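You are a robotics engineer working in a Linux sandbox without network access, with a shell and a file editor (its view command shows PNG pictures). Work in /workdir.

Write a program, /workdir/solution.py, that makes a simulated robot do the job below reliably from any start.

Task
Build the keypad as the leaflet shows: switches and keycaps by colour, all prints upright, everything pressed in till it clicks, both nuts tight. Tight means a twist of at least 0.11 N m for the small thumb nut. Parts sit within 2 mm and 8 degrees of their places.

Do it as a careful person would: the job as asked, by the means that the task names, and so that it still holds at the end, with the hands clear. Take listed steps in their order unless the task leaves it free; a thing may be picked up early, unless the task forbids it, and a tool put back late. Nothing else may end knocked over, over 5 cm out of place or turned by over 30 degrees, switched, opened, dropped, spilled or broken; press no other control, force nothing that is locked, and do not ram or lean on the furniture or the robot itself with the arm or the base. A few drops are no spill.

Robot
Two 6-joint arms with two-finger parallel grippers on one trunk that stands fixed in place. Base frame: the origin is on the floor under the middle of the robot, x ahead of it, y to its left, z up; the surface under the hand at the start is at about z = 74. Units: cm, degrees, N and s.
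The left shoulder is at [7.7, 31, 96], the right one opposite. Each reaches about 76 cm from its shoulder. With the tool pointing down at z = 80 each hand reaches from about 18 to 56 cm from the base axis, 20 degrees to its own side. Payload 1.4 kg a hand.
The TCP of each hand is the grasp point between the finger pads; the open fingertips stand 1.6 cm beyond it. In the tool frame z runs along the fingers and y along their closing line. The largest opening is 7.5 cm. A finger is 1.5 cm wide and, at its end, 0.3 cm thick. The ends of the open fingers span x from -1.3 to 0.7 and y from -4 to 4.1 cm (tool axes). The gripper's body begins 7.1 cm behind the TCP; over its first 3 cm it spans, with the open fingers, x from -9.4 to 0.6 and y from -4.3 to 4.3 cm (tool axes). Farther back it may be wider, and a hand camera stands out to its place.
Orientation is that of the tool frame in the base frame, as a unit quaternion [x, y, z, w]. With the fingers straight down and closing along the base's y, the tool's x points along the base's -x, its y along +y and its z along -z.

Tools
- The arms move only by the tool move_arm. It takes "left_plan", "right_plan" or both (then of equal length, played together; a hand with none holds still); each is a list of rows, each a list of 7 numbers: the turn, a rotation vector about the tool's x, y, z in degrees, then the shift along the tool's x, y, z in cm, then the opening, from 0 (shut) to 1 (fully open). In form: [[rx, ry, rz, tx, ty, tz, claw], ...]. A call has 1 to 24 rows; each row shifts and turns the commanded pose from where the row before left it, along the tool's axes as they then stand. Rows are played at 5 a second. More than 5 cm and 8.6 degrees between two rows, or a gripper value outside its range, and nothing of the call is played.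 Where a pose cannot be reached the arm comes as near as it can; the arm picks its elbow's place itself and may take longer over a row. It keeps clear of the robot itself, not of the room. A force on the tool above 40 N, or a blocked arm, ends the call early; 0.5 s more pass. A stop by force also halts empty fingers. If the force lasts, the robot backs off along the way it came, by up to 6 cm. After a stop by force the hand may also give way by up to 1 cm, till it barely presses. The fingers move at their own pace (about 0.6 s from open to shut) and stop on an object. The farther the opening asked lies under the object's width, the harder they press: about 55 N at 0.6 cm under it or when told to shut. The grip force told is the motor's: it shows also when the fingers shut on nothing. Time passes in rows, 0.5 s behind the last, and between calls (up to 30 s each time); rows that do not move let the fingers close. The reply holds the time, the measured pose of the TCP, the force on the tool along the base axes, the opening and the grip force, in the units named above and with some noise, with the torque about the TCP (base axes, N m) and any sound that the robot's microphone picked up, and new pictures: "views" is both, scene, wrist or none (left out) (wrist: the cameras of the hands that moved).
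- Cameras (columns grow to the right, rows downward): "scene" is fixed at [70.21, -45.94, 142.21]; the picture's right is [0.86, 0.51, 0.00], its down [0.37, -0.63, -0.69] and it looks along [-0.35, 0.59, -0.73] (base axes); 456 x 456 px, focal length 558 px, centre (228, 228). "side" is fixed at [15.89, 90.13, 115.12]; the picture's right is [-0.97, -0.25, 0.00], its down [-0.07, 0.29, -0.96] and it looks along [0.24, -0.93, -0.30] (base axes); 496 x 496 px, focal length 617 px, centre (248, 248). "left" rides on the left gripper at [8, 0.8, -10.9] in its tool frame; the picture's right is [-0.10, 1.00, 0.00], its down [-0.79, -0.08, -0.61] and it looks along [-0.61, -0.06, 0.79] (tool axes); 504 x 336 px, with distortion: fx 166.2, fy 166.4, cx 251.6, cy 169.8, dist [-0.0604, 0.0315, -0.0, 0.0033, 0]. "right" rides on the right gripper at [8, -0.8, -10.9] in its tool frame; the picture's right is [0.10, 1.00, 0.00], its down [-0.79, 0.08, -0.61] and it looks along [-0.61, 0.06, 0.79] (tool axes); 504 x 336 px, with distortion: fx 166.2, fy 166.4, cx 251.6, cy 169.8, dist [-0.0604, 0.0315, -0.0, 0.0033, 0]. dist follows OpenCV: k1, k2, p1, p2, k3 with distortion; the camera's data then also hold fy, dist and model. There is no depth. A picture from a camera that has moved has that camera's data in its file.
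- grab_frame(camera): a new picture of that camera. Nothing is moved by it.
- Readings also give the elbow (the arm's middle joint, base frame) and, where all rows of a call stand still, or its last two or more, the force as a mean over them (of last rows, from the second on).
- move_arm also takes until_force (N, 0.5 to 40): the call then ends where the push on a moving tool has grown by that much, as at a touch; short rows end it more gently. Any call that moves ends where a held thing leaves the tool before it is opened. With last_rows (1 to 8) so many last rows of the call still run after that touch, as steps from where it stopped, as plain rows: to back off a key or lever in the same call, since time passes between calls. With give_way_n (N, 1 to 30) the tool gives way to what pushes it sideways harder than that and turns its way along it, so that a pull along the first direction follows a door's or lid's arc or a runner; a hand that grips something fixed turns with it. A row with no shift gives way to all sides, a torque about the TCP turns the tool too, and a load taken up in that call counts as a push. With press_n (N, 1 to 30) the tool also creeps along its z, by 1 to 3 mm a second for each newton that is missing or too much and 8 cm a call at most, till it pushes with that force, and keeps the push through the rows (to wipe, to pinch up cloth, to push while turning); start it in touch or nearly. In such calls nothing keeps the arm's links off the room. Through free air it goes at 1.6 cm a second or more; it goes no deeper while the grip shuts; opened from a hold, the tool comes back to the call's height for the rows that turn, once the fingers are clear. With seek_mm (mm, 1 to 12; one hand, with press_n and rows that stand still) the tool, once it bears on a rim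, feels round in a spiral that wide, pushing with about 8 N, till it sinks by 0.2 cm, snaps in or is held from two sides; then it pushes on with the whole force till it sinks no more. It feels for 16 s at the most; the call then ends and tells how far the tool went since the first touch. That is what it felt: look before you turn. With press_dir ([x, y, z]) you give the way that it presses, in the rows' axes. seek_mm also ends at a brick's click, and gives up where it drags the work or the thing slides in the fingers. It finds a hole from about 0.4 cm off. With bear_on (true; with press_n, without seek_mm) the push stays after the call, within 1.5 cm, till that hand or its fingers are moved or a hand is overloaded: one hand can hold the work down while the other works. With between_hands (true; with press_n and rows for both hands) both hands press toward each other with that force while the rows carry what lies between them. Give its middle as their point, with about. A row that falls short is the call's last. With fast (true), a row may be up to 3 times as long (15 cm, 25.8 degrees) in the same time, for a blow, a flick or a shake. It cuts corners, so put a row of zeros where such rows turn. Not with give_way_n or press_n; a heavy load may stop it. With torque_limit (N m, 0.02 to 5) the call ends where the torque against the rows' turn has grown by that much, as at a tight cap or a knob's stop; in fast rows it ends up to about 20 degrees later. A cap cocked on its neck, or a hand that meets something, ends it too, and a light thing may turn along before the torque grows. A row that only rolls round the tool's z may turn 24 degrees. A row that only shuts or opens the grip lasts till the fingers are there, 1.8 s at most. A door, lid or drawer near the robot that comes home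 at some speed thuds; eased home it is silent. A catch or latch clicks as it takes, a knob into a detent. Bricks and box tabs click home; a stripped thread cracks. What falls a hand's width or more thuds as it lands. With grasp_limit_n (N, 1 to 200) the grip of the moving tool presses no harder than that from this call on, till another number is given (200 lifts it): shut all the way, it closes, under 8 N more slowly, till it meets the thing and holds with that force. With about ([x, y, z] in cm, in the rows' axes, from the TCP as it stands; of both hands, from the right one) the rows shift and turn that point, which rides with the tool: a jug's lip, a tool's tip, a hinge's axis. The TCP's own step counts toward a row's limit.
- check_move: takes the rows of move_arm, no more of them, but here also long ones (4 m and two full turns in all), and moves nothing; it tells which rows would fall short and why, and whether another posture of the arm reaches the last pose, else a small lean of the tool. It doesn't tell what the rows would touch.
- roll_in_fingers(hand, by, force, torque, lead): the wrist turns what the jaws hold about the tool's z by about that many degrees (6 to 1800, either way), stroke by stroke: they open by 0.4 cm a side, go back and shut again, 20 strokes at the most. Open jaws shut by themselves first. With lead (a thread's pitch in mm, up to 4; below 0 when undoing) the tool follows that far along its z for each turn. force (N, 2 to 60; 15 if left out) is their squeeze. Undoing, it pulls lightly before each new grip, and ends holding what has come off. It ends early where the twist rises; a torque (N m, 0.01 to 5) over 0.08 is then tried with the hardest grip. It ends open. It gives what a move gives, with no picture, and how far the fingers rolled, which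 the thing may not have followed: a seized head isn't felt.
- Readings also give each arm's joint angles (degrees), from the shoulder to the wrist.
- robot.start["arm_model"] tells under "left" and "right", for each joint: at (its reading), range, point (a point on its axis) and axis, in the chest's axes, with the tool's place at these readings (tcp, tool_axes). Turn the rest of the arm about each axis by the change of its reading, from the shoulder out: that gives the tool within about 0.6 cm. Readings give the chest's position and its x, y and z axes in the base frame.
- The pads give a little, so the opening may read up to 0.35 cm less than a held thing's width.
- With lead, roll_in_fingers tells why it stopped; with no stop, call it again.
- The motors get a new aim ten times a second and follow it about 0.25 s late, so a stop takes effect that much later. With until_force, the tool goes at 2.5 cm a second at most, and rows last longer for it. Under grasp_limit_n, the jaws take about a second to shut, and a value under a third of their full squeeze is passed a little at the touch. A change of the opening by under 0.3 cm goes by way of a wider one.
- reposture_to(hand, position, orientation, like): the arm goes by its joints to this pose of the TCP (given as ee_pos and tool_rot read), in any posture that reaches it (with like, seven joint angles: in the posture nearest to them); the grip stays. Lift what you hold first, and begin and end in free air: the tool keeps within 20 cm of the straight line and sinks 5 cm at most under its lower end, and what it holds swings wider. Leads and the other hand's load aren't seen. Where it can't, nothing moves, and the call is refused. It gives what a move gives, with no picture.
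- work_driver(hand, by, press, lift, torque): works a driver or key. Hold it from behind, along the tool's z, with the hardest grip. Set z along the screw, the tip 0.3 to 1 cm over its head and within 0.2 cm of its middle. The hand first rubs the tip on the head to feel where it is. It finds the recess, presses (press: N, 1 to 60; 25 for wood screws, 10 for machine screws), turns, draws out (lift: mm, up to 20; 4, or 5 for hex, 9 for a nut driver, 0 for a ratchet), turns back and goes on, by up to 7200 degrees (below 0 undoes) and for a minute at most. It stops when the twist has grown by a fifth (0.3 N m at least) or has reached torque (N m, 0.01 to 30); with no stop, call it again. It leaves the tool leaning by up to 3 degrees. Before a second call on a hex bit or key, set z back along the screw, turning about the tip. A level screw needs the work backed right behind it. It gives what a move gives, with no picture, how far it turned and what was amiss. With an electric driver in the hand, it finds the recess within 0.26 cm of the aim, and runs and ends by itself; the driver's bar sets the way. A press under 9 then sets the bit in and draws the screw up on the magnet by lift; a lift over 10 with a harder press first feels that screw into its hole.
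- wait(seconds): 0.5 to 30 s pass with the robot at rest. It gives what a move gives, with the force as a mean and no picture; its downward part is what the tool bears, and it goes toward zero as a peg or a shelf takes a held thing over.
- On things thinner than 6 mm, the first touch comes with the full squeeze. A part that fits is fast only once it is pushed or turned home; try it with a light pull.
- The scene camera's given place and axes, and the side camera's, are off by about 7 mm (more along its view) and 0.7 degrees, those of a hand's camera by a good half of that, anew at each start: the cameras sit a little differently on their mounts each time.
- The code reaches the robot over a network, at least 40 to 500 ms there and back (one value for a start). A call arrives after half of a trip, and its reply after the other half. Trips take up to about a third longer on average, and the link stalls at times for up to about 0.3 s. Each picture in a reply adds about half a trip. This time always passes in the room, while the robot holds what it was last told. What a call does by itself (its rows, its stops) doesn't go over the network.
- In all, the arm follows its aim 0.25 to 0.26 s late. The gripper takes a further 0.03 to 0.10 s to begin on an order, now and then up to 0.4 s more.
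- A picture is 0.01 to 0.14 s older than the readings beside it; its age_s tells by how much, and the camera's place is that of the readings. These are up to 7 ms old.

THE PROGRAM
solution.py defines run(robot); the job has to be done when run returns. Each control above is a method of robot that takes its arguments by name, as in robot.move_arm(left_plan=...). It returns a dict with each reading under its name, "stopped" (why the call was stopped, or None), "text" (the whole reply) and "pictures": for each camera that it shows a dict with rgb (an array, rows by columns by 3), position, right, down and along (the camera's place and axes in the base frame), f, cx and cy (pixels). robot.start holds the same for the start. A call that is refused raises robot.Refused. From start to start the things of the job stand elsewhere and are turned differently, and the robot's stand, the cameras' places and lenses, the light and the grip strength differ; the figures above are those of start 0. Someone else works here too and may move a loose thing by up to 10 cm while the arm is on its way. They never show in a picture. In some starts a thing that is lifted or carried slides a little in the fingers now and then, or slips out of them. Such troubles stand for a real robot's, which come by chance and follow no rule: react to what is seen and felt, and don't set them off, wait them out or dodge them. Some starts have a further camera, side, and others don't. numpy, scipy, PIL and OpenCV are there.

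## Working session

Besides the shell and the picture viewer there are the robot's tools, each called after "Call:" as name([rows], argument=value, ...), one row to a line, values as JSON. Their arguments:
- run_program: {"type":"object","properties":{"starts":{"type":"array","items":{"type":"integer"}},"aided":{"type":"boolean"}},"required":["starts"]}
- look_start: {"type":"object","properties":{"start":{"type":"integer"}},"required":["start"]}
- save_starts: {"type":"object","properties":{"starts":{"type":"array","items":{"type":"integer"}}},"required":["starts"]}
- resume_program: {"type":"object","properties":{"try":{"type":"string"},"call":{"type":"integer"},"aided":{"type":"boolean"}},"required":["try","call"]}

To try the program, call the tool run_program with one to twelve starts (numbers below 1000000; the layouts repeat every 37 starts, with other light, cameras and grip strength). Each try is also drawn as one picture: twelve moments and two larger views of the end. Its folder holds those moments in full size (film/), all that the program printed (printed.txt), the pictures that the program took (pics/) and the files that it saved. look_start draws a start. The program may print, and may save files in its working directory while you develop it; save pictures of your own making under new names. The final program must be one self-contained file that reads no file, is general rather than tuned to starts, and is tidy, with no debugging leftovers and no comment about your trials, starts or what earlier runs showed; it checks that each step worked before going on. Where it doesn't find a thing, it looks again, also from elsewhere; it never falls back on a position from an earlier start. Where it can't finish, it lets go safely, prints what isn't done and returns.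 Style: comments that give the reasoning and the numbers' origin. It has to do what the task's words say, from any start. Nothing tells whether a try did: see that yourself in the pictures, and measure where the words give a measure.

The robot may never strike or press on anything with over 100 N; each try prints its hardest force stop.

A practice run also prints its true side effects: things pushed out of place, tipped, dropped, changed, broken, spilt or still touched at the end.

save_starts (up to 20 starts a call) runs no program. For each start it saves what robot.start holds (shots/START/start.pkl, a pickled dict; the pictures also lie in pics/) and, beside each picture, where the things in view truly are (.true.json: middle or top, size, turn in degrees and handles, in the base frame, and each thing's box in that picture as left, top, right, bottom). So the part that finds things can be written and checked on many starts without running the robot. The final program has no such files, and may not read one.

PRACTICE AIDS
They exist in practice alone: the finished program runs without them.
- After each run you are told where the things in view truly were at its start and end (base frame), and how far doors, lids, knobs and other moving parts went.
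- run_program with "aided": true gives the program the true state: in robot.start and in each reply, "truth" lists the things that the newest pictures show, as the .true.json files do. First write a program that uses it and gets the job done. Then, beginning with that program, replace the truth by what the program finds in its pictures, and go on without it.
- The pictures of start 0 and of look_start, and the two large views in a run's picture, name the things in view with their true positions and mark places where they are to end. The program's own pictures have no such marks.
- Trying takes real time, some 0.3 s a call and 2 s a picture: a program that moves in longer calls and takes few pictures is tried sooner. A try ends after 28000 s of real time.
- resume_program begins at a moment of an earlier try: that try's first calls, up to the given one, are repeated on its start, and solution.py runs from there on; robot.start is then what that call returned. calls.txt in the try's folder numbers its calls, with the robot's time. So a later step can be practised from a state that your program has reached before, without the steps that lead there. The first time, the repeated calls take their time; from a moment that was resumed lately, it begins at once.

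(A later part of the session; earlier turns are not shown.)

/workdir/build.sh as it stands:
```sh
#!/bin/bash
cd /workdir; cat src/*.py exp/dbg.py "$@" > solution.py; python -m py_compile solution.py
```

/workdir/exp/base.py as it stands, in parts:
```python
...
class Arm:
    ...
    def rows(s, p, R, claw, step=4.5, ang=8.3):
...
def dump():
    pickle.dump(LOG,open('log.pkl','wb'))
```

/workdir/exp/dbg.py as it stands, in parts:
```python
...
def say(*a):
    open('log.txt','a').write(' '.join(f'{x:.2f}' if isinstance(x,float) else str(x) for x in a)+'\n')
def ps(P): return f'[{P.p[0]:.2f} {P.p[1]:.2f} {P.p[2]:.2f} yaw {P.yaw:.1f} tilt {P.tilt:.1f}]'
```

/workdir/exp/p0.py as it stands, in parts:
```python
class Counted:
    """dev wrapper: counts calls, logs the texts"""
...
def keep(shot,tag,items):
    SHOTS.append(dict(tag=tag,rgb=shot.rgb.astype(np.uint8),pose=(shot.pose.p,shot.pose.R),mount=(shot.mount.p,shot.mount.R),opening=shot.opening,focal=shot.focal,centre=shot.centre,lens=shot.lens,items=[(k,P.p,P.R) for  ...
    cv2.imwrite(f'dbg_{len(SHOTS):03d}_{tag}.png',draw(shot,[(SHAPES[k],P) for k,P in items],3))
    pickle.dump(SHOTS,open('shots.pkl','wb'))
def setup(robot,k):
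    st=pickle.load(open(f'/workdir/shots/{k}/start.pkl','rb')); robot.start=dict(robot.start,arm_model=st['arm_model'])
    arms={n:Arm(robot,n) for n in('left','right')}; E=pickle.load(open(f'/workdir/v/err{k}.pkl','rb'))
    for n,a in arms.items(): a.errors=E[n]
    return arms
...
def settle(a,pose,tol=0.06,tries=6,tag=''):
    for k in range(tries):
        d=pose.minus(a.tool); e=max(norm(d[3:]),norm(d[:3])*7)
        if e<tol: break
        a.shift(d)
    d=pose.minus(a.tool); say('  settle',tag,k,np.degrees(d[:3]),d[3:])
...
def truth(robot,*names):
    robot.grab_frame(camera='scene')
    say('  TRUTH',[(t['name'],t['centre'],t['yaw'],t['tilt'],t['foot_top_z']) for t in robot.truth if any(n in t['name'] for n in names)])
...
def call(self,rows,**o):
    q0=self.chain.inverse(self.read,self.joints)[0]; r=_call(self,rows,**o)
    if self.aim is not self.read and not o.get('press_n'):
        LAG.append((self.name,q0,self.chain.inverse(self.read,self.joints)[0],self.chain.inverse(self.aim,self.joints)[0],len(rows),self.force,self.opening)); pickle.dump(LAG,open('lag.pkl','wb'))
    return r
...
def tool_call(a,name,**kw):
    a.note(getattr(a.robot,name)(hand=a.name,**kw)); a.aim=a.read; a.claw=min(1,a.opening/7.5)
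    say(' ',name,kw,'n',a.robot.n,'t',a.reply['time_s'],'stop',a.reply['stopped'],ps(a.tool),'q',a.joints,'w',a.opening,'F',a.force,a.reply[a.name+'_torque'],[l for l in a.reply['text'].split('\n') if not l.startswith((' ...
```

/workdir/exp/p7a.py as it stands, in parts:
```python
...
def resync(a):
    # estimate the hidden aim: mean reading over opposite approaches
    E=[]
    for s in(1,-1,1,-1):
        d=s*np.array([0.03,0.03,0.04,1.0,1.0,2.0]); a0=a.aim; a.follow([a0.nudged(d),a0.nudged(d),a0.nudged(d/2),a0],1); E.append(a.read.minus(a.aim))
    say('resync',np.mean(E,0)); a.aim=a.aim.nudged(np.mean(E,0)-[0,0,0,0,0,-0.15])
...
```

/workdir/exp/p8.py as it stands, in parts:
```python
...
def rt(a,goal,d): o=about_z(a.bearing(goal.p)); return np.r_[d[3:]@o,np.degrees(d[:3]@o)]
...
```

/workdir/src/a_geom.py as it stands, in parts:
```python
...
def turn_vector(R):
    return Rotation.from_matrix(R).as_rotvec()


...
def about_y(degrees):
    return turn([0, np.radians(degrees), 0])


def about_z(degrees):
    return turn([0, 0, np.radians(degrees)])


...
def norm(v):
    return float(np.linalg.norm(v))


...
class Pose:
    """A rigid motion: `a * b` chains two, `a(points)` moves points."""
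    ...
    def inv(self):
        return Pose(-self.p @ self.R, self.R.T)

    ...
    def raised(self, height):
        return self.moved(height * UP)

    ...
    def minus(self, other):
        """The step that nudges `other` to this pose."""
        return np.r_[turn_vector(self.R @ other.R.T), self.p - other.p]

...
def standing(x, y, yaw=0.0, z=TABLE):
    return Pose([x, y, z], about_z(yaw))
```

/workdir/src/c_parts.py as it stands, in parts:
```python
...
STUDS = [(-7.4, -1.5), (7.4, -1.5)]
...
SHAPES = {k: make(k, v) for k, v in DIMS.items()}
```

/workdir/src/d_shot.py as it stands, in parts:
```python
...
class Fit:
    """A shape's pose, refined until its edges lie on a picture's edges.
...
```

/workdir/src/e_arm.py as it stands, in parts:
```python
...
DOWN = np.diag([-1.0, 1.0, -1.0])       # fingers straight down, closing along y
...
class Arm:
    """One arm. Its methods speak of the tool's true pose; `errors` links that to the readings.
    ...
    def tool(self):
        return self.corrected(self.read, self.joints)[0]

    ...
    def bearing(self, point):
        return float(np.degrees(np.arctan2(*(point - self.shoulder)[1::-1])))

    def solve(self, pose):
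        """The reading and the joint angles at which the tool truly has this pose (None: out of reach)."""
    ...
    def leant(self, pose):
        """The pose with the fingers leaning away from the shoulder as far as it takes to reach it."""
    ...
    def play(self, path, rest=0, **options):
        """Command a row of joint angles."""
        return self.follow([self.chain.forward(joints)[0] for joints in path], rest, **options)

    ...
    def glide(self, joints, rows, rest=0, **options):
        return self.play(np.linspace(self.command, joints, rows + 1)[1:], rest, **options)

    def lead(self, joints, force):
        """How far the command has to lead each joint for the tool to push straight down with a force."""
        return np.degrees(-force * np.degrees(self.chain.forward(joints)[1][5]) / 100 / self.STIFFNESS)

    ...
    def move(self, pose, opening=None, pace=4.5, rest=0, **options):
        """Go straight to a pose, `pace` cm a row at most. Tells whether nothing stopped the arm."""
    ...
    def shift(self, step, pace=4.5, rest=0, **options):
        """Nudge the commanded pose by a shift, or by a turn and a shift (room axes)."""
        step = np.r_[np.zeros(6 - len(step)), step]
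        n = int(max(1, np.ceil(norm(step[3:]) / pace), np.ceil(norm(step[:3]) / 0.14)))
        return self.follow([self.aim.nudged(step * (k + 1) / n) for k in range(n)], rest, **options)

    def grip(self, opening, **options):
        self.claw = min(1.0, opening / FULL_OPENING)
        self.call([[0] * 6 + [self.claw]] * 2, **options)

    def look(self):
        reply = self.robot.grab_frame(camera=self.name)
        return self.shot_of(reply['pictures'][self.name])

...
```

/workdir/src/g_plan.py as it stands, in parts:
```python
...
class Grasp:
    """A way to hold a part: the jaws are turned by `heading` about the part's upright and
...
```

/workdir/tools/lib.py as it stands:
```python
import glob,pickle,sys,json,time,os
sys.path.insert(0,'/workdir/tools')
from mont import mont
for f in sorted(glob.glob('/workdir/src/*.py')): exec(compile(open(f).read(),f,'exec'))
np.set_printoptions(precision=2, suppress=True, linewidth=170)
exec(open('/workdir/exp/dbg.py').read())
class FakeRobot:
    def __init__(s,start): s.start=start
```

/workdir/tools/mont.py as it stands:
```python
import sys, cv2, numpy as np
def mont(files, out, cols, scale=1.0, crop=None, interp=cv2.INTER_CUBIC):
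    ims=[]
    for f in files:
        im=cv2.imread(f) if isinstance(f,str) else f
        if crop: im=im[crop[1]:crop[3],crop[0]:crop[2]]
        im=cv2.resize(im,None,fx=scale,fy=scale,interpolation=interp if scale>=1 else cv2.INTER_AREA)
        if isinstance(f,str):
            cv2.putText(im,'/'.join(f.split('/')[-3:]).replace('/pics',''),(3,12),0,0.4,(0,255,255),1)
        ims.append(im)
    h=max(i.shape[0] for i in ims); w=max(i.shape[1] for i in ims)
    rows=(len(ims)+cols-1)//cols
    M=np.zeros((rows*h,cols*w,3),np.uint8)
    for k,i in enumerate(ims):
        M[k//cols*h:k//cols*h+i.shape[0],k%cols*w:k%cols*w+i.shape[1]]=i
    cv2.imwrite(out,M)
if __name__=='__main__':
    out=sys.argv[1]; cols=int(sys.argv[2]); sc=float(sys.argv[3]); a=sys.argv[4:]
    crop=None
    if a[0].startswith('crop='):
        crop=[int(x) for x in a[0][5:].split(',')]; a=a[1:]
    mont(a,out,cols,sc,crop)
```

```bash
cd /workdir; cat > exp/p9.py <<'EOF'
def run(robot):
    robot=Counted(robot); arms=setup(robot,15); a=arms['right']; a.claw=2.9/7.5
    a.shift([0,0,3],rest=1); resync(a)
    def tr():
        robot.grab_frame(camera='scene'); n=min((t for t in robot.truth if 'nut' in t['name']),key=lambda t:norm(np.array(t['centre'])-[39.4,-9.6,77])); B=robot.truth[0]
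        say('      nut',n['centre'],n['yaw'],n['tilt'],n['foot_top_z'],'base',B['centre'],B['yaw']); return n,B
    def st(tag): say('   ',tag,'t',a.reply['time_s'],'stop',a.reply['stopped'],'miss',rt(a,S,a.tool.minus(P(h))),'lag',a.lag,'w',a.opening,'F',a.force,'T',a.reply['right_torque'],[l for l in a.reply['text'].split('\n') if not l.startswith(('left','right','time','chest','truth','stopped'))])
    n,B=tr(); base=standing(*B['centre'][:2],B['yaw']); b=a.bearing(np.array(n['centre'])); z=76.6
    def P(h): return standing(*S.p[:2],b,z)*Grasp(a,'nut',h,0).tool
    def Q(h,f=0): q=a.solve(P(h))[1]; return q+a.lead(q,f)
    def find(h):
        global S
        a.move(P(h).raised(2.5),rest=1); n,B=tr(); s=a.look(); f=Fit(s,SHAPES['plate'],standing(*B['centre'][:2],B['yaw'],76),[0.004,0.004,0.02,0.3,0.3,0.1],6); keep(s,'nut',[('plate',f.pose)]); S=f.pose*Pose([*STUDS[1],0.45]); say('plate',ps(f.pose),f.share)
        a.move(P(h).raised(0.8),pace=2); a.shift(P(h).raised(0.8).minus(a.tool)+[0,0,0,0,0,-0.7],pace=1); settle(a,P(h),0.1,3)
        return a.command-Q(h)
    global S
    S=base*Pose([*STUDS[1],2.5]); h=30
    for force in(0,10):
        off=find(h); a.claw=0; a.play([a.command],1,grasp_limit_n=200); a.glide(Q(h,force)+off,2,3); st('gripped')
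        for i in range(10):
            h-=0.7 if i<6 else 2.5; a.play([Q(h,force)+off],3); st('twist %.1f'%h)
            if i in(3,5,7,9): tr()
        a.glide(Q(h)+off,2); a.claw=2.9/7.5; a.play([Q(h)+off]); a.shift([0,0,2])
    h=30; off=find(h); a.claw=0; a.play([a.command],1); st('gripped')
    a.play([Q(x)+off for x in np.linspace(h,h-20,21)[1:]],torque_limit=0.2); st('torque_limit'); tr(); a.grip(2.9); a.shift([0,0,2]); resync(a)
    off=find(h); tool_call(a,'roll_in_fingers',by=30,force=30,torque=0.2,lead=0.7); tr(); a.shift([0,0,2]); resync(a)
    h=0; off=find(h); a.claw=0; a.play([a.command],3); st('gripped')
    for i in range(8):
        h+=0.7 if i<6 else 2.5; a.play([Q(h)+off],3); st('undo %.1f'%h)
    tr(); a.grip(2.9); a.shift([0,0,4],rest=1); say('round test',ps(a.read),ps(a.aim))
    for i in range(6): a.call([[0,0,0.04,0.004,0,0,a.claw]]*24)
    say('round test',ps(a.read),ps(a.aim))
EOF
./build.sh exp/p0.py exp/p7a.py exp/p8.py exp/p9.py
```

```text
(no output)
```

Call:
resume_program(try="017_start15", call=182, aided=true)

```text
start 15: the program ran to its end; ended at 414 s after 112 calls; force stops 1, the hardest at 40 N; side effects: none; picture: runs/018_start15/film.png
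truly, at the start (base frame, cm): keypad base middle [41.0, -2.2, 75.7], turned -90.0 degrees; keypad circuit board middle [27.7, 7.4, 76.2], turned -81.0 degrees; switch plate middle [29.3, -12.7, 75.4], turned -96.0 degrees; small thumb nut middle [56.5, 7.9, 74.5], turned -74.0 degrees; black knob middle [23.9, 18.9, 74.7], turned -78.0 degrees; small thumb nut middle [48.0, -16.8, 74.5], turned 115.0 degrees; black knob middle [54.5, -23.8, 74.7], turned -69.0 degrees; blue display module middle [56.1, -8.4, 74.6], turned 72.0 degrees; purple controller module middle [53.5, 2.7, 74.8], turned -84.0 degrees; blue key switch middle [52.5, 15.1, 74.8], turned -92.0 degrees; blue keycap middle [51.5, -5.8, 74.5], turned -174.0 degrees; green key switch middle [37.5, 11.6, 74.8], turned -26.0 degrees; green keycap middle [54.1, -13.8, 74.5], turned -106.0 degrees; yellow key switch middle [51.5, 19.4, 74.8], turned -38.0 degrees; yellow keycap middle [38.0, -14.3, 74.5], turned 73.0 degrees; orange key switch middle [47.5, -2.3, 74.8], turned -116.0 degrees
truly, at the end (base frame, cm): keypad base middle [40.9, -2.2, 75.7], turned -91.0 degrees; keypad circuit board middle [40.9, -2.2, 76.8], turned -91.0 degrees; switch plate middle [40.9, -2.2, 76.2], turned -91.0 degrees; small thumb nut middle [56.5, 7.9, 74.5], turned -74.0 degrees; black knob middle [23.9, 18.9, 74.7], turned -78.0 degrees; small thumb nut middle [39.4, -9.6, 77.0], turned -146.0 degrees; black knob middle [54.5, -23.8, 74.7], turned -69.0 degrees; blue display module middle [56.1, -8.4, 74.6], turned 72.0 degrees; purple controller module middle [53.5, 2.7, 74.8], turned -84.0 degrees; blue key switch middle [52.5, 15.1, 74.8], turned -92.0 degrees; blue keycap middle [51.5, -5.8, 74.5],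 turned -174.0 degrees; green key switch middle [37.5, 11.6, 74.8], turned -26.0 degrees; green keycap middle [54.1, -13.8, 74.5], turned -106.0 degrees; yellow key switch middle [51.5, 19.4, 74.8], turned -38.0 degrees; yellow keycap middle [38.0, -14.3, 74.5], turned 73.0 degrees; orange key switch middle [47.5, -2.3, 74.8], turned -116.0 degrees
```

```bash
cd /workdir; cut -c1-330 runs/018_start15/log.txt | sed 's/stop None //; s/  */ /g'
```

```text
resync [ 0.01 0.02 0.01 -0.72 0.18 -0.32]
 nut [39.4, -9.6, 77.0] -128.00 0 [76.4, 77.5] base [41.0, -2.2, 75.7] -90.00
 nut [39.4, -9.6, 77.0] -128.00 0 [76.4, 77.5] base [41.0, -2.2, 75.7] -90.00
plate [40.99 -2.21 76.03 yaw -91.1 tilt 0.1] 0.94
 settle 0 [ 0.05 -0.1 -0.15] [-0.02 -0. 0.04]
 gripped t 270.40 miss [ 0.05 -0.02 -0.05 -0.1 0.11 0.15] lag [ 0. 0.47 1.18 -0.63 -0.05 0.54] w 1.45 F [-0.1 0.5 2. ] T [0.0, 0.02, 0.05] []
 twist 29.3 t 271.90 miss [ 0.03 -0.04 -0.05 0.01 0.11 0.69] lag [ 0.01 0.56 1.03 -0.56 0.06 1.1 ] w 1.45 F [-1. 0.1 0.7] T [0.03, 0.02, 0.07] []
 twist 28.6 t 273.40 miss [ 0.05 -0.02 -0.05 -0.1 0.11 1.24] lag [-0.1 0.56 1.03 -0.55 -0.05 1.53] w 1.45 F [ 0.6 -0.1 1.9] T [0.04, 0.09, 0.09] []
 twist 27.9 t 274.90 miss [ 0.03 -0.02 -0.05 -0.09 0.1 1.42] lag [-0.11 0.6 0.94 -0.51 -0.04 1.71] w 1.45 F [ 0.4 -0.8 1.6] T [0.02, 0.13, 0.15] []
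 twist 27.2 t 276.40 miss [ 0.03 0.01 -0.05 -0.09 -0.13 1.61] lag [-0.18 0.82 0.59 -0.14 -0.05 1.83] w 1.45 F [ 0.9 -0.9 3.7] T [0.11, 0.18, 0.09] []
 nut [39.4, -9.6, 77.0] -129.00 0 [76.4, 77.5] base [41.0, -2.2, 75.7] -90.00
 twist 26.5 t 278.10 miss [ 0.03 -0.04 -0.05 -0.08 -0.13 1.54] lag [-0.11 0.83 0.56 -0.12 -0.04 1.83] w 1.45 F [0.6 1.1 2.7] T [-0.01, 0.15, 0.17] []
 twist 25.8 t 279.60 miss [-0.01 -0.04 -0.04 -0.06 0.08 1.42] lag [-0.09 0.7 0.78 -0.42 -0.02 1.73] w 1.45 F [ 0.1 -1.2 0.9] T [0.03, 0.11, 0.14] []
 nut [39.4, -9.6, 77.0] -131.00 0 [76.4, 77.5] base [41.0, -2.2, 75.7] -90.00
 twist 23.3 t 281.30 miss [ 0.01 -0.04 -0.05 -0.05 -0.16 1.72] lag [-0.12 0.9 0.44 -0.03 -0.02 2. ] w 1.45 F [ 0.1 -0.2 0.6] T [0.03, 0.07, 0.15] []
 twist 20.8 t 282.70 miss [ 0.01 -0.04 -0.05 -0.24 -0.06 1.76] lag [-0.19 0.77 0.63 -0.21 -0.21 1.96] w 1.45 F [1. 0. 0.5] T [0.02, 0.19, 0.19] []
 nut [39.4, -9.6, 77.0] -135.00 0 [76.4, 77.5] base [40.9, -2.2, 75.7] -90.00
 twist 18.3 t 284.70 miss [ 0.04 -0.02 -0.03 -0.2 0.03 1.6 ] lag [-0.19 0.64 0.93 -0.46 -0.16 1.81] w 1.46 F [ 0.7 -0.1 0.6] T [0.0, 0.09, 0.15] []
 twist 15.8 t 286.10 miss [ 0.03 -0.04 -0.05 -0.2 -0.1 2.1 ] lag [-0.22 0.78 0.63 -0.17 -0.16 2.28] w 1.46 F [1.3 0.3 2.7] T [0.07, 0.14, 0.24] []
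 nut [39.4, -9.6, 77.0] -140.00 0 [76.4, 77.5] base [40.9, -2.2, 75.7] -90.00
 nut [39.4, -9.6, 77.0] -140.00 0 [76.4, 77.5] base [40.9, -2.2, 75.7] -90.00
plate [40.92 -2.27 76.18 yaw -91.0 tilt 0.1] 0.92
 settle 2 [ 0.06 -0.31 0.04] [0.06 0.08 0.22]
 gripped t 298.50 miss [-0.07 -0.09 -0.33 0.09 0.19 -0.04] lag [-0.11 2.09 1.85 -3.38 -0.42 0.09] w 1.46 F [-0.2 0.6 9. ] T [-0.11, -0.05, 0.06] []
 twist 15.1 t 299.90 miss [-0.06 -0.08 -0.33 0.09 0.19 0.66] lag [-0.19 2.11 1.82 -3.37 -0.39 0.71] w 1.46 F [-1.3 0.2 8.2] T [-0.07, -0.05, 0.1] []
 twist 14.4 t 301.40 miss [-0.07 -0.07 -0.33 0.1 0.19 1.11] lag [-0.24 2.15 1.75 -3.34 -0.37 1.11] w 1.46 F [-0.8 0.9 8. ] T [-0.03, -0.06, 0.12] []
 twist 13.7 t 302.90 miss [-0.07 -0.07 -0.33 0.1 0.18 1.55] lag [-0.29 2.16 1.71 -3.33 -0.34 1.51] w 1.46 F [-1. 0.1 8.1] T [0.02, -0.07, 0.12] []
 twist 13.0 t 304.40 miss [-0.08 -0.07 -0.33 0.11 0.18 1.68] lag [-0.3 2.17 1.69 -3.32 -0.3 1.63] w 1.46 F [-0.4 0.2 8.7] T [-0.09, 0.03, 0.16] []
 nut [39.4, -9.6, 77.0] -141.00 0 [76.4, 77.5] base [40.9, -2.2, 75.7] -90.00
 twist 12.3 t 306.10 miss [-0.08 -0.07 -0.33 0.12 0.17 1.87] lag [-0.31 2.18 1.67 -3.31 -0.27 1.8 ] w 1.46 F [ 0.2 -0.6 9.2] T [-0.04, 0.11, 0.19] []
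 twist 11.6 t 307.50 miss [-0.07 -0.06 -0.34 0.23 0.15 1.95] lag [-0.29 2.2 1.65 -3.28 -0.12 1.91] w 1.46 F [-1.4 -0.6 8.7] T [-0.04, 0.05, 0.19] []
 nut [39.4, -9.6, 77.0] -142.00 0 [76.4, 77.5] base [40.9, -2.2, 75.7] -90.00
 twist 9.1 t 309.20 miss [-0.07 -0.07 -0.34 0.12 0.03 2.6 ] lag [-0.38 2.31 1.45 -3.09 -0.14 2.47] w 1.46 F [-1.6 0.5 8.6] T [-0.03, -0.01, 0.29] []
 twist 6.6 t 310.70 miss [-0.08 -0.07 -0.33 -0.07 0.05 2.63] lag [-0.47 2.29 1.49 -3.14 -0.23 2.42] w 1.46 F [0.3 0.4 9.4] T [0.04, 0.09, 0.26] []
 nut [39.4, -9.6, 77.0] -146.00 0 [76.4, 77.5] base [40.9, -2.2, 75.7] -90.00
 twist 4.1 t 312.40 miss [-0.08 -0.07 -0.34 -0.04 0.02 2.6 ] lag [-0.46 2.3 1.46 -3.11 -0.11 2.4 ] w 1.46 F [ 0. -0.6 8.2] T [0.07, -0.06, 0.29] []
 twist 1.6 t 313.90 miss [-0.08 -0.06 -0.34 -0.13 0.03 2.93] lag [-0.53 2.29 1.47 -3.12 -0.09 2.66] w 1.46 F [0.1 0.6 7.7] T [-0.06, 0.18, 0.32] []
 nut [39.4, -9.6, 77.0] -151.00 0 [76.4, 77.5] base [40.9, -2.2, 75.7] -90.00
 nut [39.4, -9.6, 77.0] -151.00 0 [76.4, 77.5] base [40.9, -2.2, 75.7] -90.00
plate [40.87 -2.07 76.13 yaw -90.9 tilt 0.1] 0.92
 settle 2 [ 0.42 -0.52 0. ] [0.13 0.11 0.2 ]
 gripped t 325.20 miss [-0.04 -0.11 -0.18 -0.32 0.33 -0.01] lag [ 0.2 -0.58 1.3 -0.35 -0.39 0.19] w 1.45 F [0.7 0.6 0.4] T [-0.01, -0.05, -0.01] []
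 torque_limit t 326.60 stop stopped in row 4 (right hand): the torque grew by the amount asked; the commanded pose is now the measured one miss [-0.05 -0.15 -0.18 -0.54 0.22 -0.68] lag [0. 0. 0. 0. 0. 0.] w 1.43 F [0.6 0.2 0.1] T [-0.03, 0.11, -0.03] []
 nut [39.4, -9.6, 77.0] -151.00 0 [76.4, 77.5] base [40.9, -2.2, 75.7] -91.00
resync [ 0. 0.01 0. -0.09 0.07 0.02]
 nut [39.4, -9.6, 77.0] -151.00 0 [76.4, 77.5] base [40.9, -2.2, 75.7] -91.00
plate [40.94 -2.28 76.09 yaw -91.1 tilt 0.1] 0.95
 settle 2 [ 0.05 -0.1 0.01] [-0.01 0. 0.22]
 roll_in_fingers {'by': 30, 'force': 30, 'torque': 0.2, 'lead': 0.7} n 83 t 353.80 stop the twist at the wrist rose to the torque asked for [39.43 -9.51 78.22 yaw -132.9 tilt 179.7] q [ 32.11 48.02 83.25 50.48 88.57 -14.22] w 2.41 F [ 0.6 0.1 -0.3] [-0.01, -0.02, 0.02] ['stops so far: 1, the hardest at 40 N', 'fingers roll
 nut [39.4, -9.6, 77.0] -152.00 0 [76.4, 77.5] base [40.9, -2.2, 75.7] -91.00
resync [-0. 0. -0.01 -0.1 -0.07 -0.05]
 nut [39.4, -9.6, 77.0] -152.00 0 [76.4, 77.5] base [40.9, -2.2, 75.7] -91.00
plate [40.89 -2.25 76.08 yaw -91.1 tilt 0.1] 0.88
 settle 0 [-0.05 0.03 -0.11] [0.02 0.02 0.01]
 gripped t 367.00 miss [-0.05 -0.02 -0.04 -0.19 0. -0.01] lag [-0.24 0.2 0.73 -0.05 -0.62 0.18] w 1.46 F [1.5 1.2 1.7] T [0.03, -0.01, 0.08] ['stops so far: 1, the hardest at 40 N']
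 undo 0.7 t 368.50 miss [-0.08 -0.03 -0.04 -0.05 0.08 -0.59] lag [-0.12 0.17 0.76 -0.13 -0.48 -0.28] w 1.46 F [-1. -0.6 1.5] T [0.03, -0.05, -0.04] ['stops so far: 1, the hardest at 40 N']
 undo 1.4 t 370.00 miss [-0.05 -0.02 -0.05 -0.11 -0.13 -1.07] lag [-0.1 0.32 0.52 0.19 -0.54 -0.75] w 1.46 F [1.4 1.5 2.6] T [-0.09, -0.04, -0.05] ['stops so far: 1, the hardest at 40 N']
 undo 2.1 t 371.50 miss [-0.07 -0. -0.05 0.02 -0.05 -1.41] lag [-0.04 0.27 0.58 0.09 -0.4 -1.03] w 1.46 F [-0.5 1. 1.9] T [-0.26, -0.04, -0.07] ['stops so far: 1, the hardest at 40 N']
 undo 2.8 t 372.90 miss [-0.06 0.02 -0.05 0.1 -0.18 -1.61] lag [-0.03 0.36 0.44 0.26 -0.32 -1.21] w 1.46 F [0.5 1.1 0.9] T [-0.09, -0.07, -0.06] ['stops so far: 1, the hardest at 40 N']
 undo 3.5 t 374.40 miss [-0.04 0.07 -0.04 0.23 -0.09 -1.72] lag [-0.03 0.25 0.65 0.07 -0.19 -1.32] w 1.46 F [1. 1.6 2. ] T [-0.11, -0.03, -0.11] ['stops so far: 1, the hardest at 40 N']
 undo 4.2 t 375.90 miss [-0.04 0.04 -0.04 0.23 -0.09 -1.95] lag [ 0.04 0.26 0.65 0.07 -0.19 -1.49] w 1.46 F [0.5 0.9 3. ] T [-0.1, 0.08, -0.14] ['stops so far: 1, the hardest at 40 N']
 undo 6.7 t 377.40 miss [-0.04 0.1 -0.03 0.3 -0.2 -2.53] lag [ 0.04 0.33 0.54 0.21 -0.12 -2.07] w 1.46 F [0.2 2. 3.8] T [-0.1, 0.03, -0.21] ['stops so far: 1, the hardest at 40 N']
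 undo 9.2 t 378.80 miss [-0.04 0.07 -0.03 0.4 -0.07 -2.49] lag [ 0.12 0.21 0.75 0. -0.01 -1.95] w 1.46 F [-0.7 1.8 1.9] T [-0.09, -0.12, -0.17] ['stops so far: 1, the hardest at 40 N']
 nut [39.4, -9.6, 77.0] -146.00 0 [76.4, 77.5] base [40.9, -2.2, 75.7] -91.00
round test [38.56 -10.41 81.24 yaw -140.7 tilt 175.8] [38.83 -10.12 81.97 yaw -140.6 tilt 176.5]
round test [38.81 -10.04 81.65 yaw -146.1 tilt 176.5] [38.37 -10.47 82.00 yaw -146.3 tilt 176.5]
```

```bash
cd /workdir
cat exp/e2.py | head -40; cat tools/dims.py | cut -c1-220 | head -70; ls runs/006_start0 runs/006_start0/pics | head -60
```

```text
def run(robot):
    t0=time.time(); print('wall',t0)
    st=robot.start
    A={n:Arm(robot,n) for n in('left','right')}
    K={n:Kin(st['arm_model'][n],np.array(st['chest position'])) for n in A}
    LOG.append(dict(tag='start',rep=st))
    T={t['name']:t for t in st['truth']}
    b=np.array(T['keypad base']['centre'])
    rng=np.random.default_rng(int(b[0]*10))
    A['left'].go([24,46,98],DOWN); A['right'].go([24,-46,98],DOWN)
    for n,sg in(('right',-1),('left',1)):
        a=A[n]; a.go([32,sg*15,92],DOWN); k=0
        while k<22:
            p=np.array([rng.uniform(22,55),b[1]+sg*rng.uniform(-10,20),rng.uniform(80.5,84) if k%3 else rng.uniform(84,92)])
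            az=np.degrees(np.arctan2(p[1]-sg*30,p[0]-6))
            R=Rz(az)@Ry(-(rng.uniform(0,25) if k%4==3 else 0))@Rz(rng.uniform(-100,100))@DOWN
            q,r=K[n].ik(p,R,a.q[K[n].k])
            if r>0.02 or q[2]<35 or abs(q[5])>110 or abs(p[1]-b[1])>17 or p[0]>b[0]+14: continue
            a.go(p,R,views='wrist',tag='cal'); k+=1
        a.go([33,sg*8,86],DOWN)
        if n=='right':
            p=a.cp.copy()
            for d in ([0.1,0,0],[0,0.1,0],[0,0,-0.1],[-0.1,0,0]):
                for i in range(6):
                    p=p+d; a.go(p,tag='step')
        a.go([30,sg*20,94],DOWN); a.go([24,sg*46,98],DOWN)
    print('wall',time.time(),time.time()-t0)
    dump()
exec(open('/workdir/tools/lib.py').read())
P={(r,k):Pose(p,R) for r,k,n,p,R,sh in pickle.load(open('v/poses2.pkl','rb')) if sh>0.55}
sets=[]
for runs in(('006_start0','007_start0'),('006_start15',),('006_start8',)):
    Ls=[pickle.load(open(f'runs/{run}/log.pkl','rb')) for run in runs]; st=Ls[0][0]['rep']; rob=FakeRobot(st)
    arms={n:Arm(rob,n) for n in('left','right')}
    for n,a in arms.items(): a.find_mount(a.shot_of(st['pictures'][n]))
    things=truth_things(st['truth']); shots=[]
    for th in things: th.spread=th.spread.copy(); th.spread[3:5]=0.1; th.spread[2]=0.02
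    for run,L in zip(runs,Ls):
        for k,e in enumerate(L):
            if (run,k) in P or (run[2]=='7' and 'c' in e):
                a=arms[e['arm']]; a.note(e['rep']); s=a.shot_of(e['rep']['pictures'][e['arm']]); s.known=(run,k) in P; s.tag=e['tag']; s.c=e.get('c')
                if s.known: s.pose=P[run,k]
                shots.append(s)
    sets.append((arms,things,shots))
V={k:np.array(v,float) for k,v in DIMS.items()}; V0={k:v.copy() for k,v in V.items()}
for it in range(3):
    SH={k:make(k,v) for k,v in V.items()}; acc={k:[] for k in V}
    for arms,things,shots in sets:
        S=[]
        for th in things: th.shape=SH[th.kind]
        for s in shots:
            if not s.known:
                if it==0: continue
                s.pose=s.arm.corrected(s.read,s.joints)[0]*s.arm.mount
                world=sum((t.shape.at(t.pose) for t in things[1:]),things[0].shape.at(things[0].pose)); p=s.pose.p
                f=Fit(s,world.at(Pose(-p)),Pose(p),[0.01]*3+[0.3]*3,4.5); s.pose=(f.pose*Pose(-p)).inv()*s.pose
                if f.share<0.4: continue
                s.known=True
            for th in things:
                f=Fit(s,th.shape,th.pose,[0.01,0.01,0.05,0.1,0.1,0.1],3)
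                if f.share>0.4 and f.count>10 and f.in_view>0.3: S.append(Sighting(s,th,f))
        adjust(list(arms.values()),S,4)
        for q in S:
            s,th=q.shot,q.thing
            f=Fit(s,th.shape,th.pose,[1e-5]*6,2 if it>0 else 3)
            if f.count>8: acc[th.kind].append((s,th,f.last,f.share))
    for k,v in V.items():
        if not acc[k]: continue
        base=SH[k].samples; index={r.tobytes():i for i,r in enumerate(base)}; D=[]
        for j in range(len(v)):
            for h in(1e-5,-1e-5):
                m=make(k,v+h*np.eye(len(v))[j]).samples
                if m.shape==base.shape: D.append((m[:,:3]-base[:,:3])/h); break
            else: D.append(0*base[:,:3])
        D=np.array(D); ths=list(dict.fromkeys(a[1] for a in acc[k])); N=len(v)+6*len(ths); H=np.zeros((N,N)); g=np.zeros(N)
        for s,th,(px,nn,res,w,J,sm),_ in acc[k]:
            ii=[index[r.tobytes()] for r in sm]; Jv=np.einsum('vna,na->nv',D[:,ii]@th.pose.R.T,J[:,3:]); A=np.c_[Jv,J]; o=len(v)+6*ths.index(th); ix=np.r_[:len(v),o:o+6]
            H[np.ix_(ix,ix)]+=(A.T*w)@A/0.2; g[ix]+=(A.T*w)@res/0.2
        pr=np.r_[np.full(len(v),0.1),np.concatenate([t.spread*[1,1,1,1,1,0.2] for t in ths])]**-2; g[:len(v)]+=pr[:len(v)]*(V0[k]-v)
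        d=np.linalg.solve(H+np.diag(pr),g); V[k]=v+d[:len(v)]
        for i,t in enumerate(ths): t.pose=t.pose.nudged(d[len(v)+6*i:][:6])
        if it==2: print(it,k,len(acc[k]),'share %.2f'%np.mean([a[3] for a in acc[k]]),V[k].round(2).tolist())
for arms,things,shots in sets:
    sl=np.array([s.slip for s in shots if s.known]); print('slip',np.degrees(sl[:,:3].std(0)),sl[:,3:].std(0)); print(np.array([th.pose.minus(th.first)*[57,57,57,1,1,1] for th in things])[:3])
for (arms,_,_),k in zip(sets,(0,15,8)): pickle.dump({n:a.errors for n,a in arms.items()},open(f'v/err{k}.pkl','wb'))
arms,things,shots=sets[0]
pickle.dump({n:a.errors for n,a in arms.items()},open('v/err0.pkl','wb'))
ims=[]
for s in shots:
    if s.c is not None and s.known:
        u=s.project(s.c[None])[0].astype(int); u=np.clip(u,[32,26],[472,310]); c=(u[0]-32,u[1]-26,u[0]+32,u[1]+26)
        ims.append(draw(s,[(t.shape,t.pose) for t in things],4,c))
mont(ims[:30],'v/a.png',6,1.0)
runs/006_start0:
calls.txt
film
film.png
log.pkl
pics
printed.txt
solution.py

runs/006_start0/pics:
000_left.json
000_left.png
000_right.json
000_right.png
000_scene.json
000_scene.png
000_side.json
000_side.png
005_right.json
005_right.png
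006_right.json
006_right.png
007_right.json
007_right.png
009_right.json
009_right.png
010_right.json
010_right.png
012_right.json
012_right.png
014_right.json
014_right.png
015_right.json
015_right.png
017_right.json
017_right.png
018_right.json
018_right.png
020_right.json
020_right.png
021_right.json
021_right.png
022_right.json
022_right.png
024_right.json
024_right.png
025_right.json
025_right.png
027_right.json
027_right.png
028_right.json
028_right.png
029_right.json
029_right.png
031_right.json
031_right.png
032_right.json
032_right.png
034_right.json
034_right.png
```

View /workdir/start0/pics/000_scene.png

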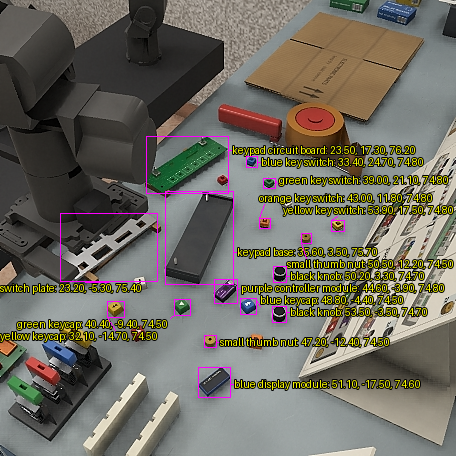

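```bash
cd /workdir; cat > tools/s1.py <<'EOF'
exec(open('/workdir/tools/lib.py').read())
ims=[]
for run in('006_start0','006_start15','006_start8'):
    L=pickle.load(open(f'runs/{run}/log.pkl','rb'))
    c=[(e['rep'][e['arm']+'_ee_pos'][2],k) for k,e in enumerate(L) if e.get('tag')=='cal' and 'pictures' in e['rep'] and e['rep']['pictures']]
    for z,k in sorted(c)[-9::7]:
        e=L[k]; print(run,k,e['arm'],e['rep'][e['arm']+'_ee_pos']); ims.append(e['rep']['pictures'][e['arm']]['rgb'][:,:,::-1].copy())
mont(ims,'v/a.png',2,1.5)
EOF
python tools/s1.py
```

```text
006_start0 25 right [43.7, -8.62, 86.42]
006_start0 63 left [22.3, -4.57, 90.75]
006_start15 19 right [43.42, -17.3, 87.37]
006_start15 4 right [36.69, -18.46, 90.82]
006_start8 60 left [31.07, 4.71, 88.02]
006_start8 66 left [41.9, 20.16, 91.92]
```

View /workdir/v/a.png

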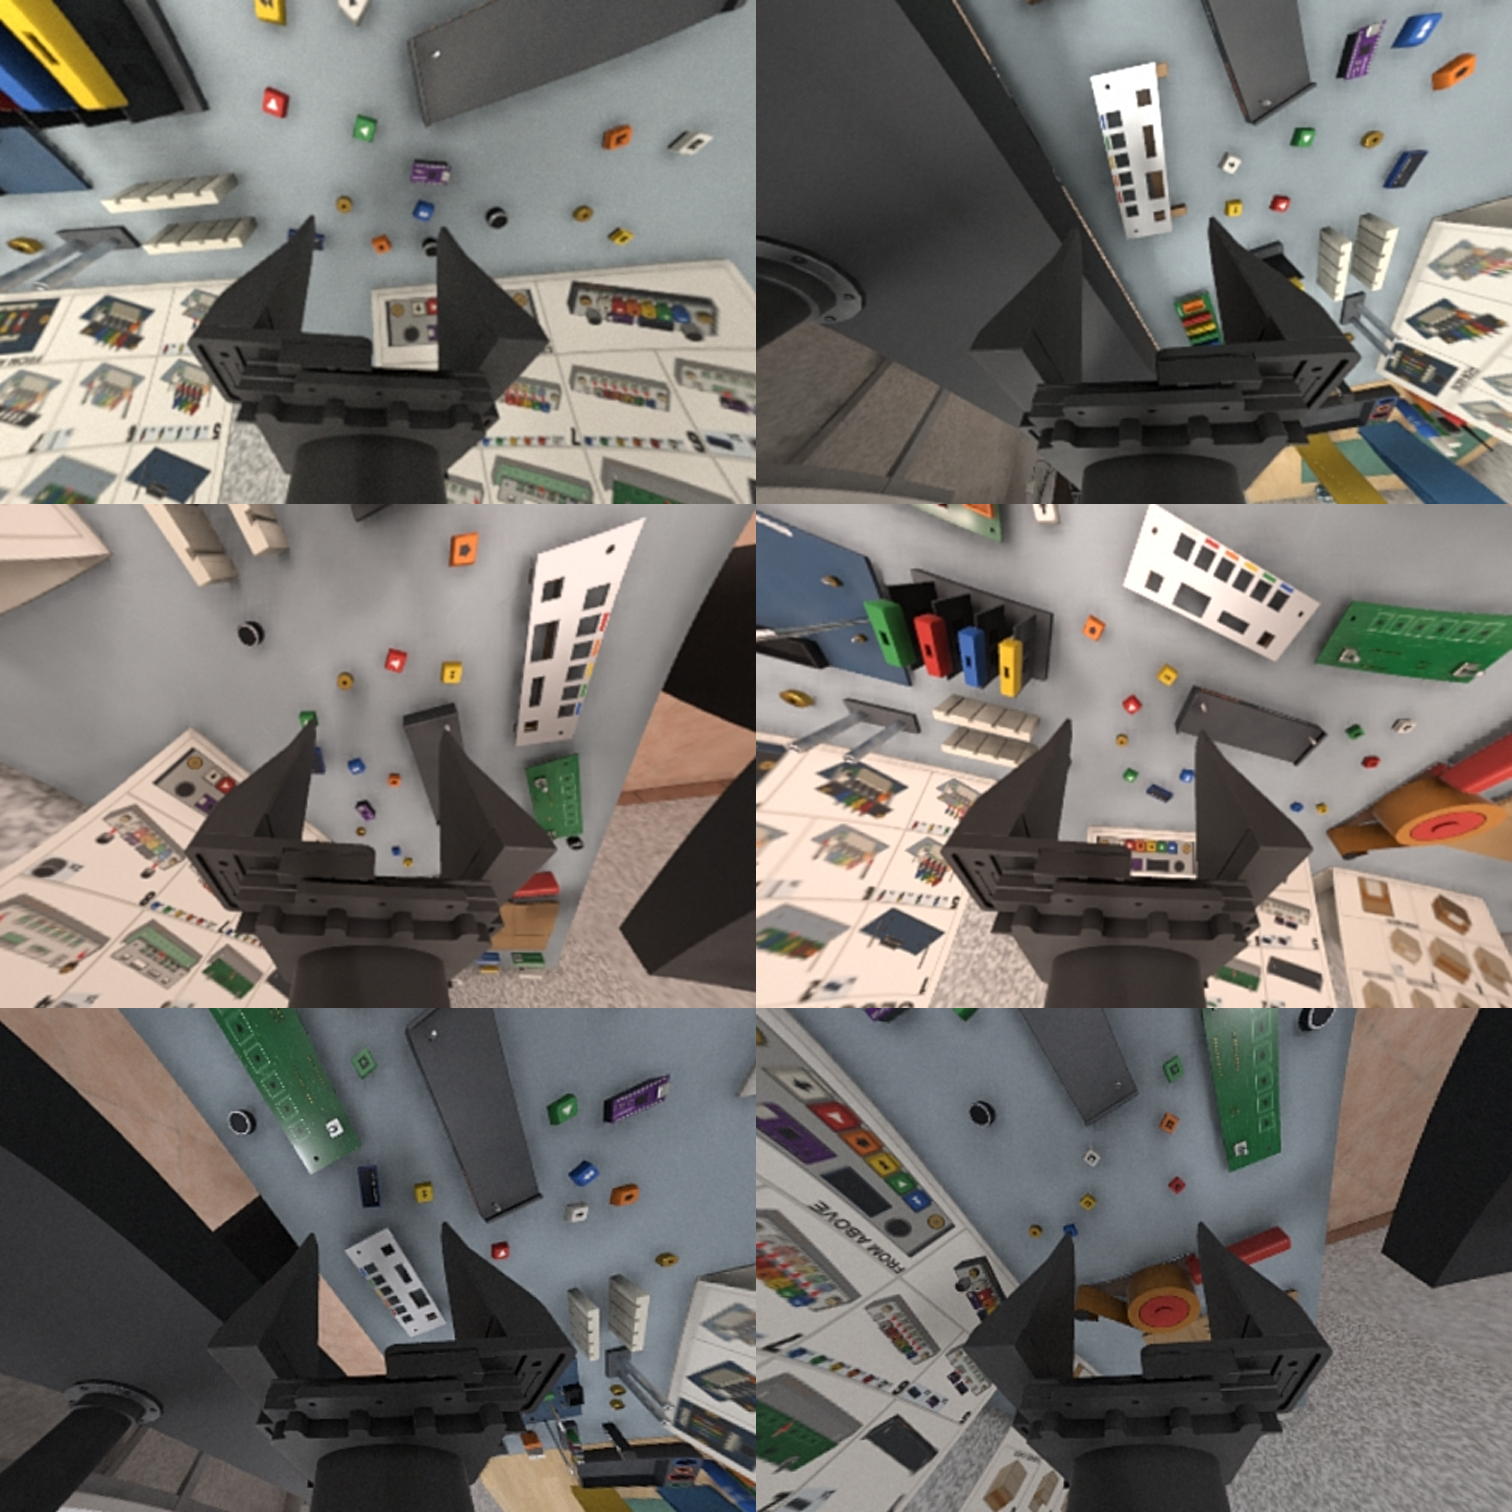

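```bash
cd /workdir; cat > exp/d1.py <<'EOF'
SURVEY=[(30,26,91,0,0),(44,23,90,70,0),(46,12,87,-80,0),(41,3,87,0,0),(31,5,87,75,0),(36,12,86,-20,24),(27,15,89,-60,0)]
def run(robot):
    robot=Counted(robot); arms={n:Arm(robot,n) for n in('left','right')}; LOG=[dict(tag='start',rep=robot.start)]; T={}
    def note(tr):
        for t in tr or []: T[(t['name'],round(t['centre'][0]),round(t['centre'][1]))]=t
    def look(a,tag):
        r=robot.grab_frame(camera=a.name); note(r.get('truth')); LOG.append(dict(tag=tag,arm=a.name,rep=a.reply,pic=r['pictures'][a.name],aim=(a.aim.p,a.aim.R)))
    note(robot.truth)
    for a in arms.values(): a.move(Pose([24,a.side*38,94],DOWN),pace=9)
    for a in arms.values():
        for x,y,z,roll,lean in SURVEY:
            p=np.array([x,a.side*y,z]); P=a.leant(Pose(p,about_z(a.bearing(p))@about_y(-lean)@about_z(a.side*roll)@DOWN)); ok=a.move(P,pace=9,rest=1)
            if not ok or 'reach' in a.heard: print('survey',a.name,x,y,a.heard[-200:])
            look(a,'survey')
        a.move(Pose([24,a.side*38,94],DOWN),pace=9)
    r=robot.grab_frame(camera='scene'); LOG.append(dict(tag='scene',pic=r['pictures']['scene']))
    want=[t for t in T.values() if any(w in t['name'] for w in('keycap','module'))]; by=[t for t in T.values() if t['name']=='keypad base'][0]['centre']
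    for a in arms.values():
        mine=[t for t in want if (t['centre'][1]>0)==(a.side>0)]
        for t in sorted(mine,key=lambda t:t['centre'][0]):
            p=np.array([*t['centre'][:2],79.5]); roll=np.random.default_rng(int(p[0]*10)).uniform(-45,45); P=a.leant(Pose(p,about_z(a.bearing(p)+roll)@DOWN))
            try:
                a.move(a.leant(P.raised(6)),opening=3.2,pace=9); ok=a.move(P,rest=1)
                if not ok or 'reach' in a.heard: print('close',a.name,p,a.heard[-200:])
                look(a,t['name']); a.move(a.leant(P.raised(6)))
            except Trouble as e: print(e)
        if mine: a.move(Pose([24,a.side*38,94],DOWN),pace=9)
    pickle.dump((LOG,list(T.values())),open('log.pkl','wb'))
    if abs(by[0]-35.6)<0.06 and abs(by[1]-3.5)<0.06:
        a=arms['right']; a.move(Pose([32,-28,92],DOWN)); resync(a); resync(a)
        for x in([0.149,0.0149,0.049,0.0149,0.149,0.004],[0.004,0.149,0.0149,0.149,0.004,0.0149],[0.02,0.03,0.149,0,0,0],[0,0,0,0.024,0.034,0.014]):
            x=np.array(x)
            for i in range(8): a.call([[*(23*x),1]]+[[*(-x),1]]*23)
            say('row',x*1000); a0=a.aim; resync(a); d=a0.inv()*a.aim; say('  off',np.degrees(turn_vector(d.R)),d.p)
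EOF
./build.sh exp/p0.py exp/p7a.py exp/d1.py
```

```text
(no output)
```

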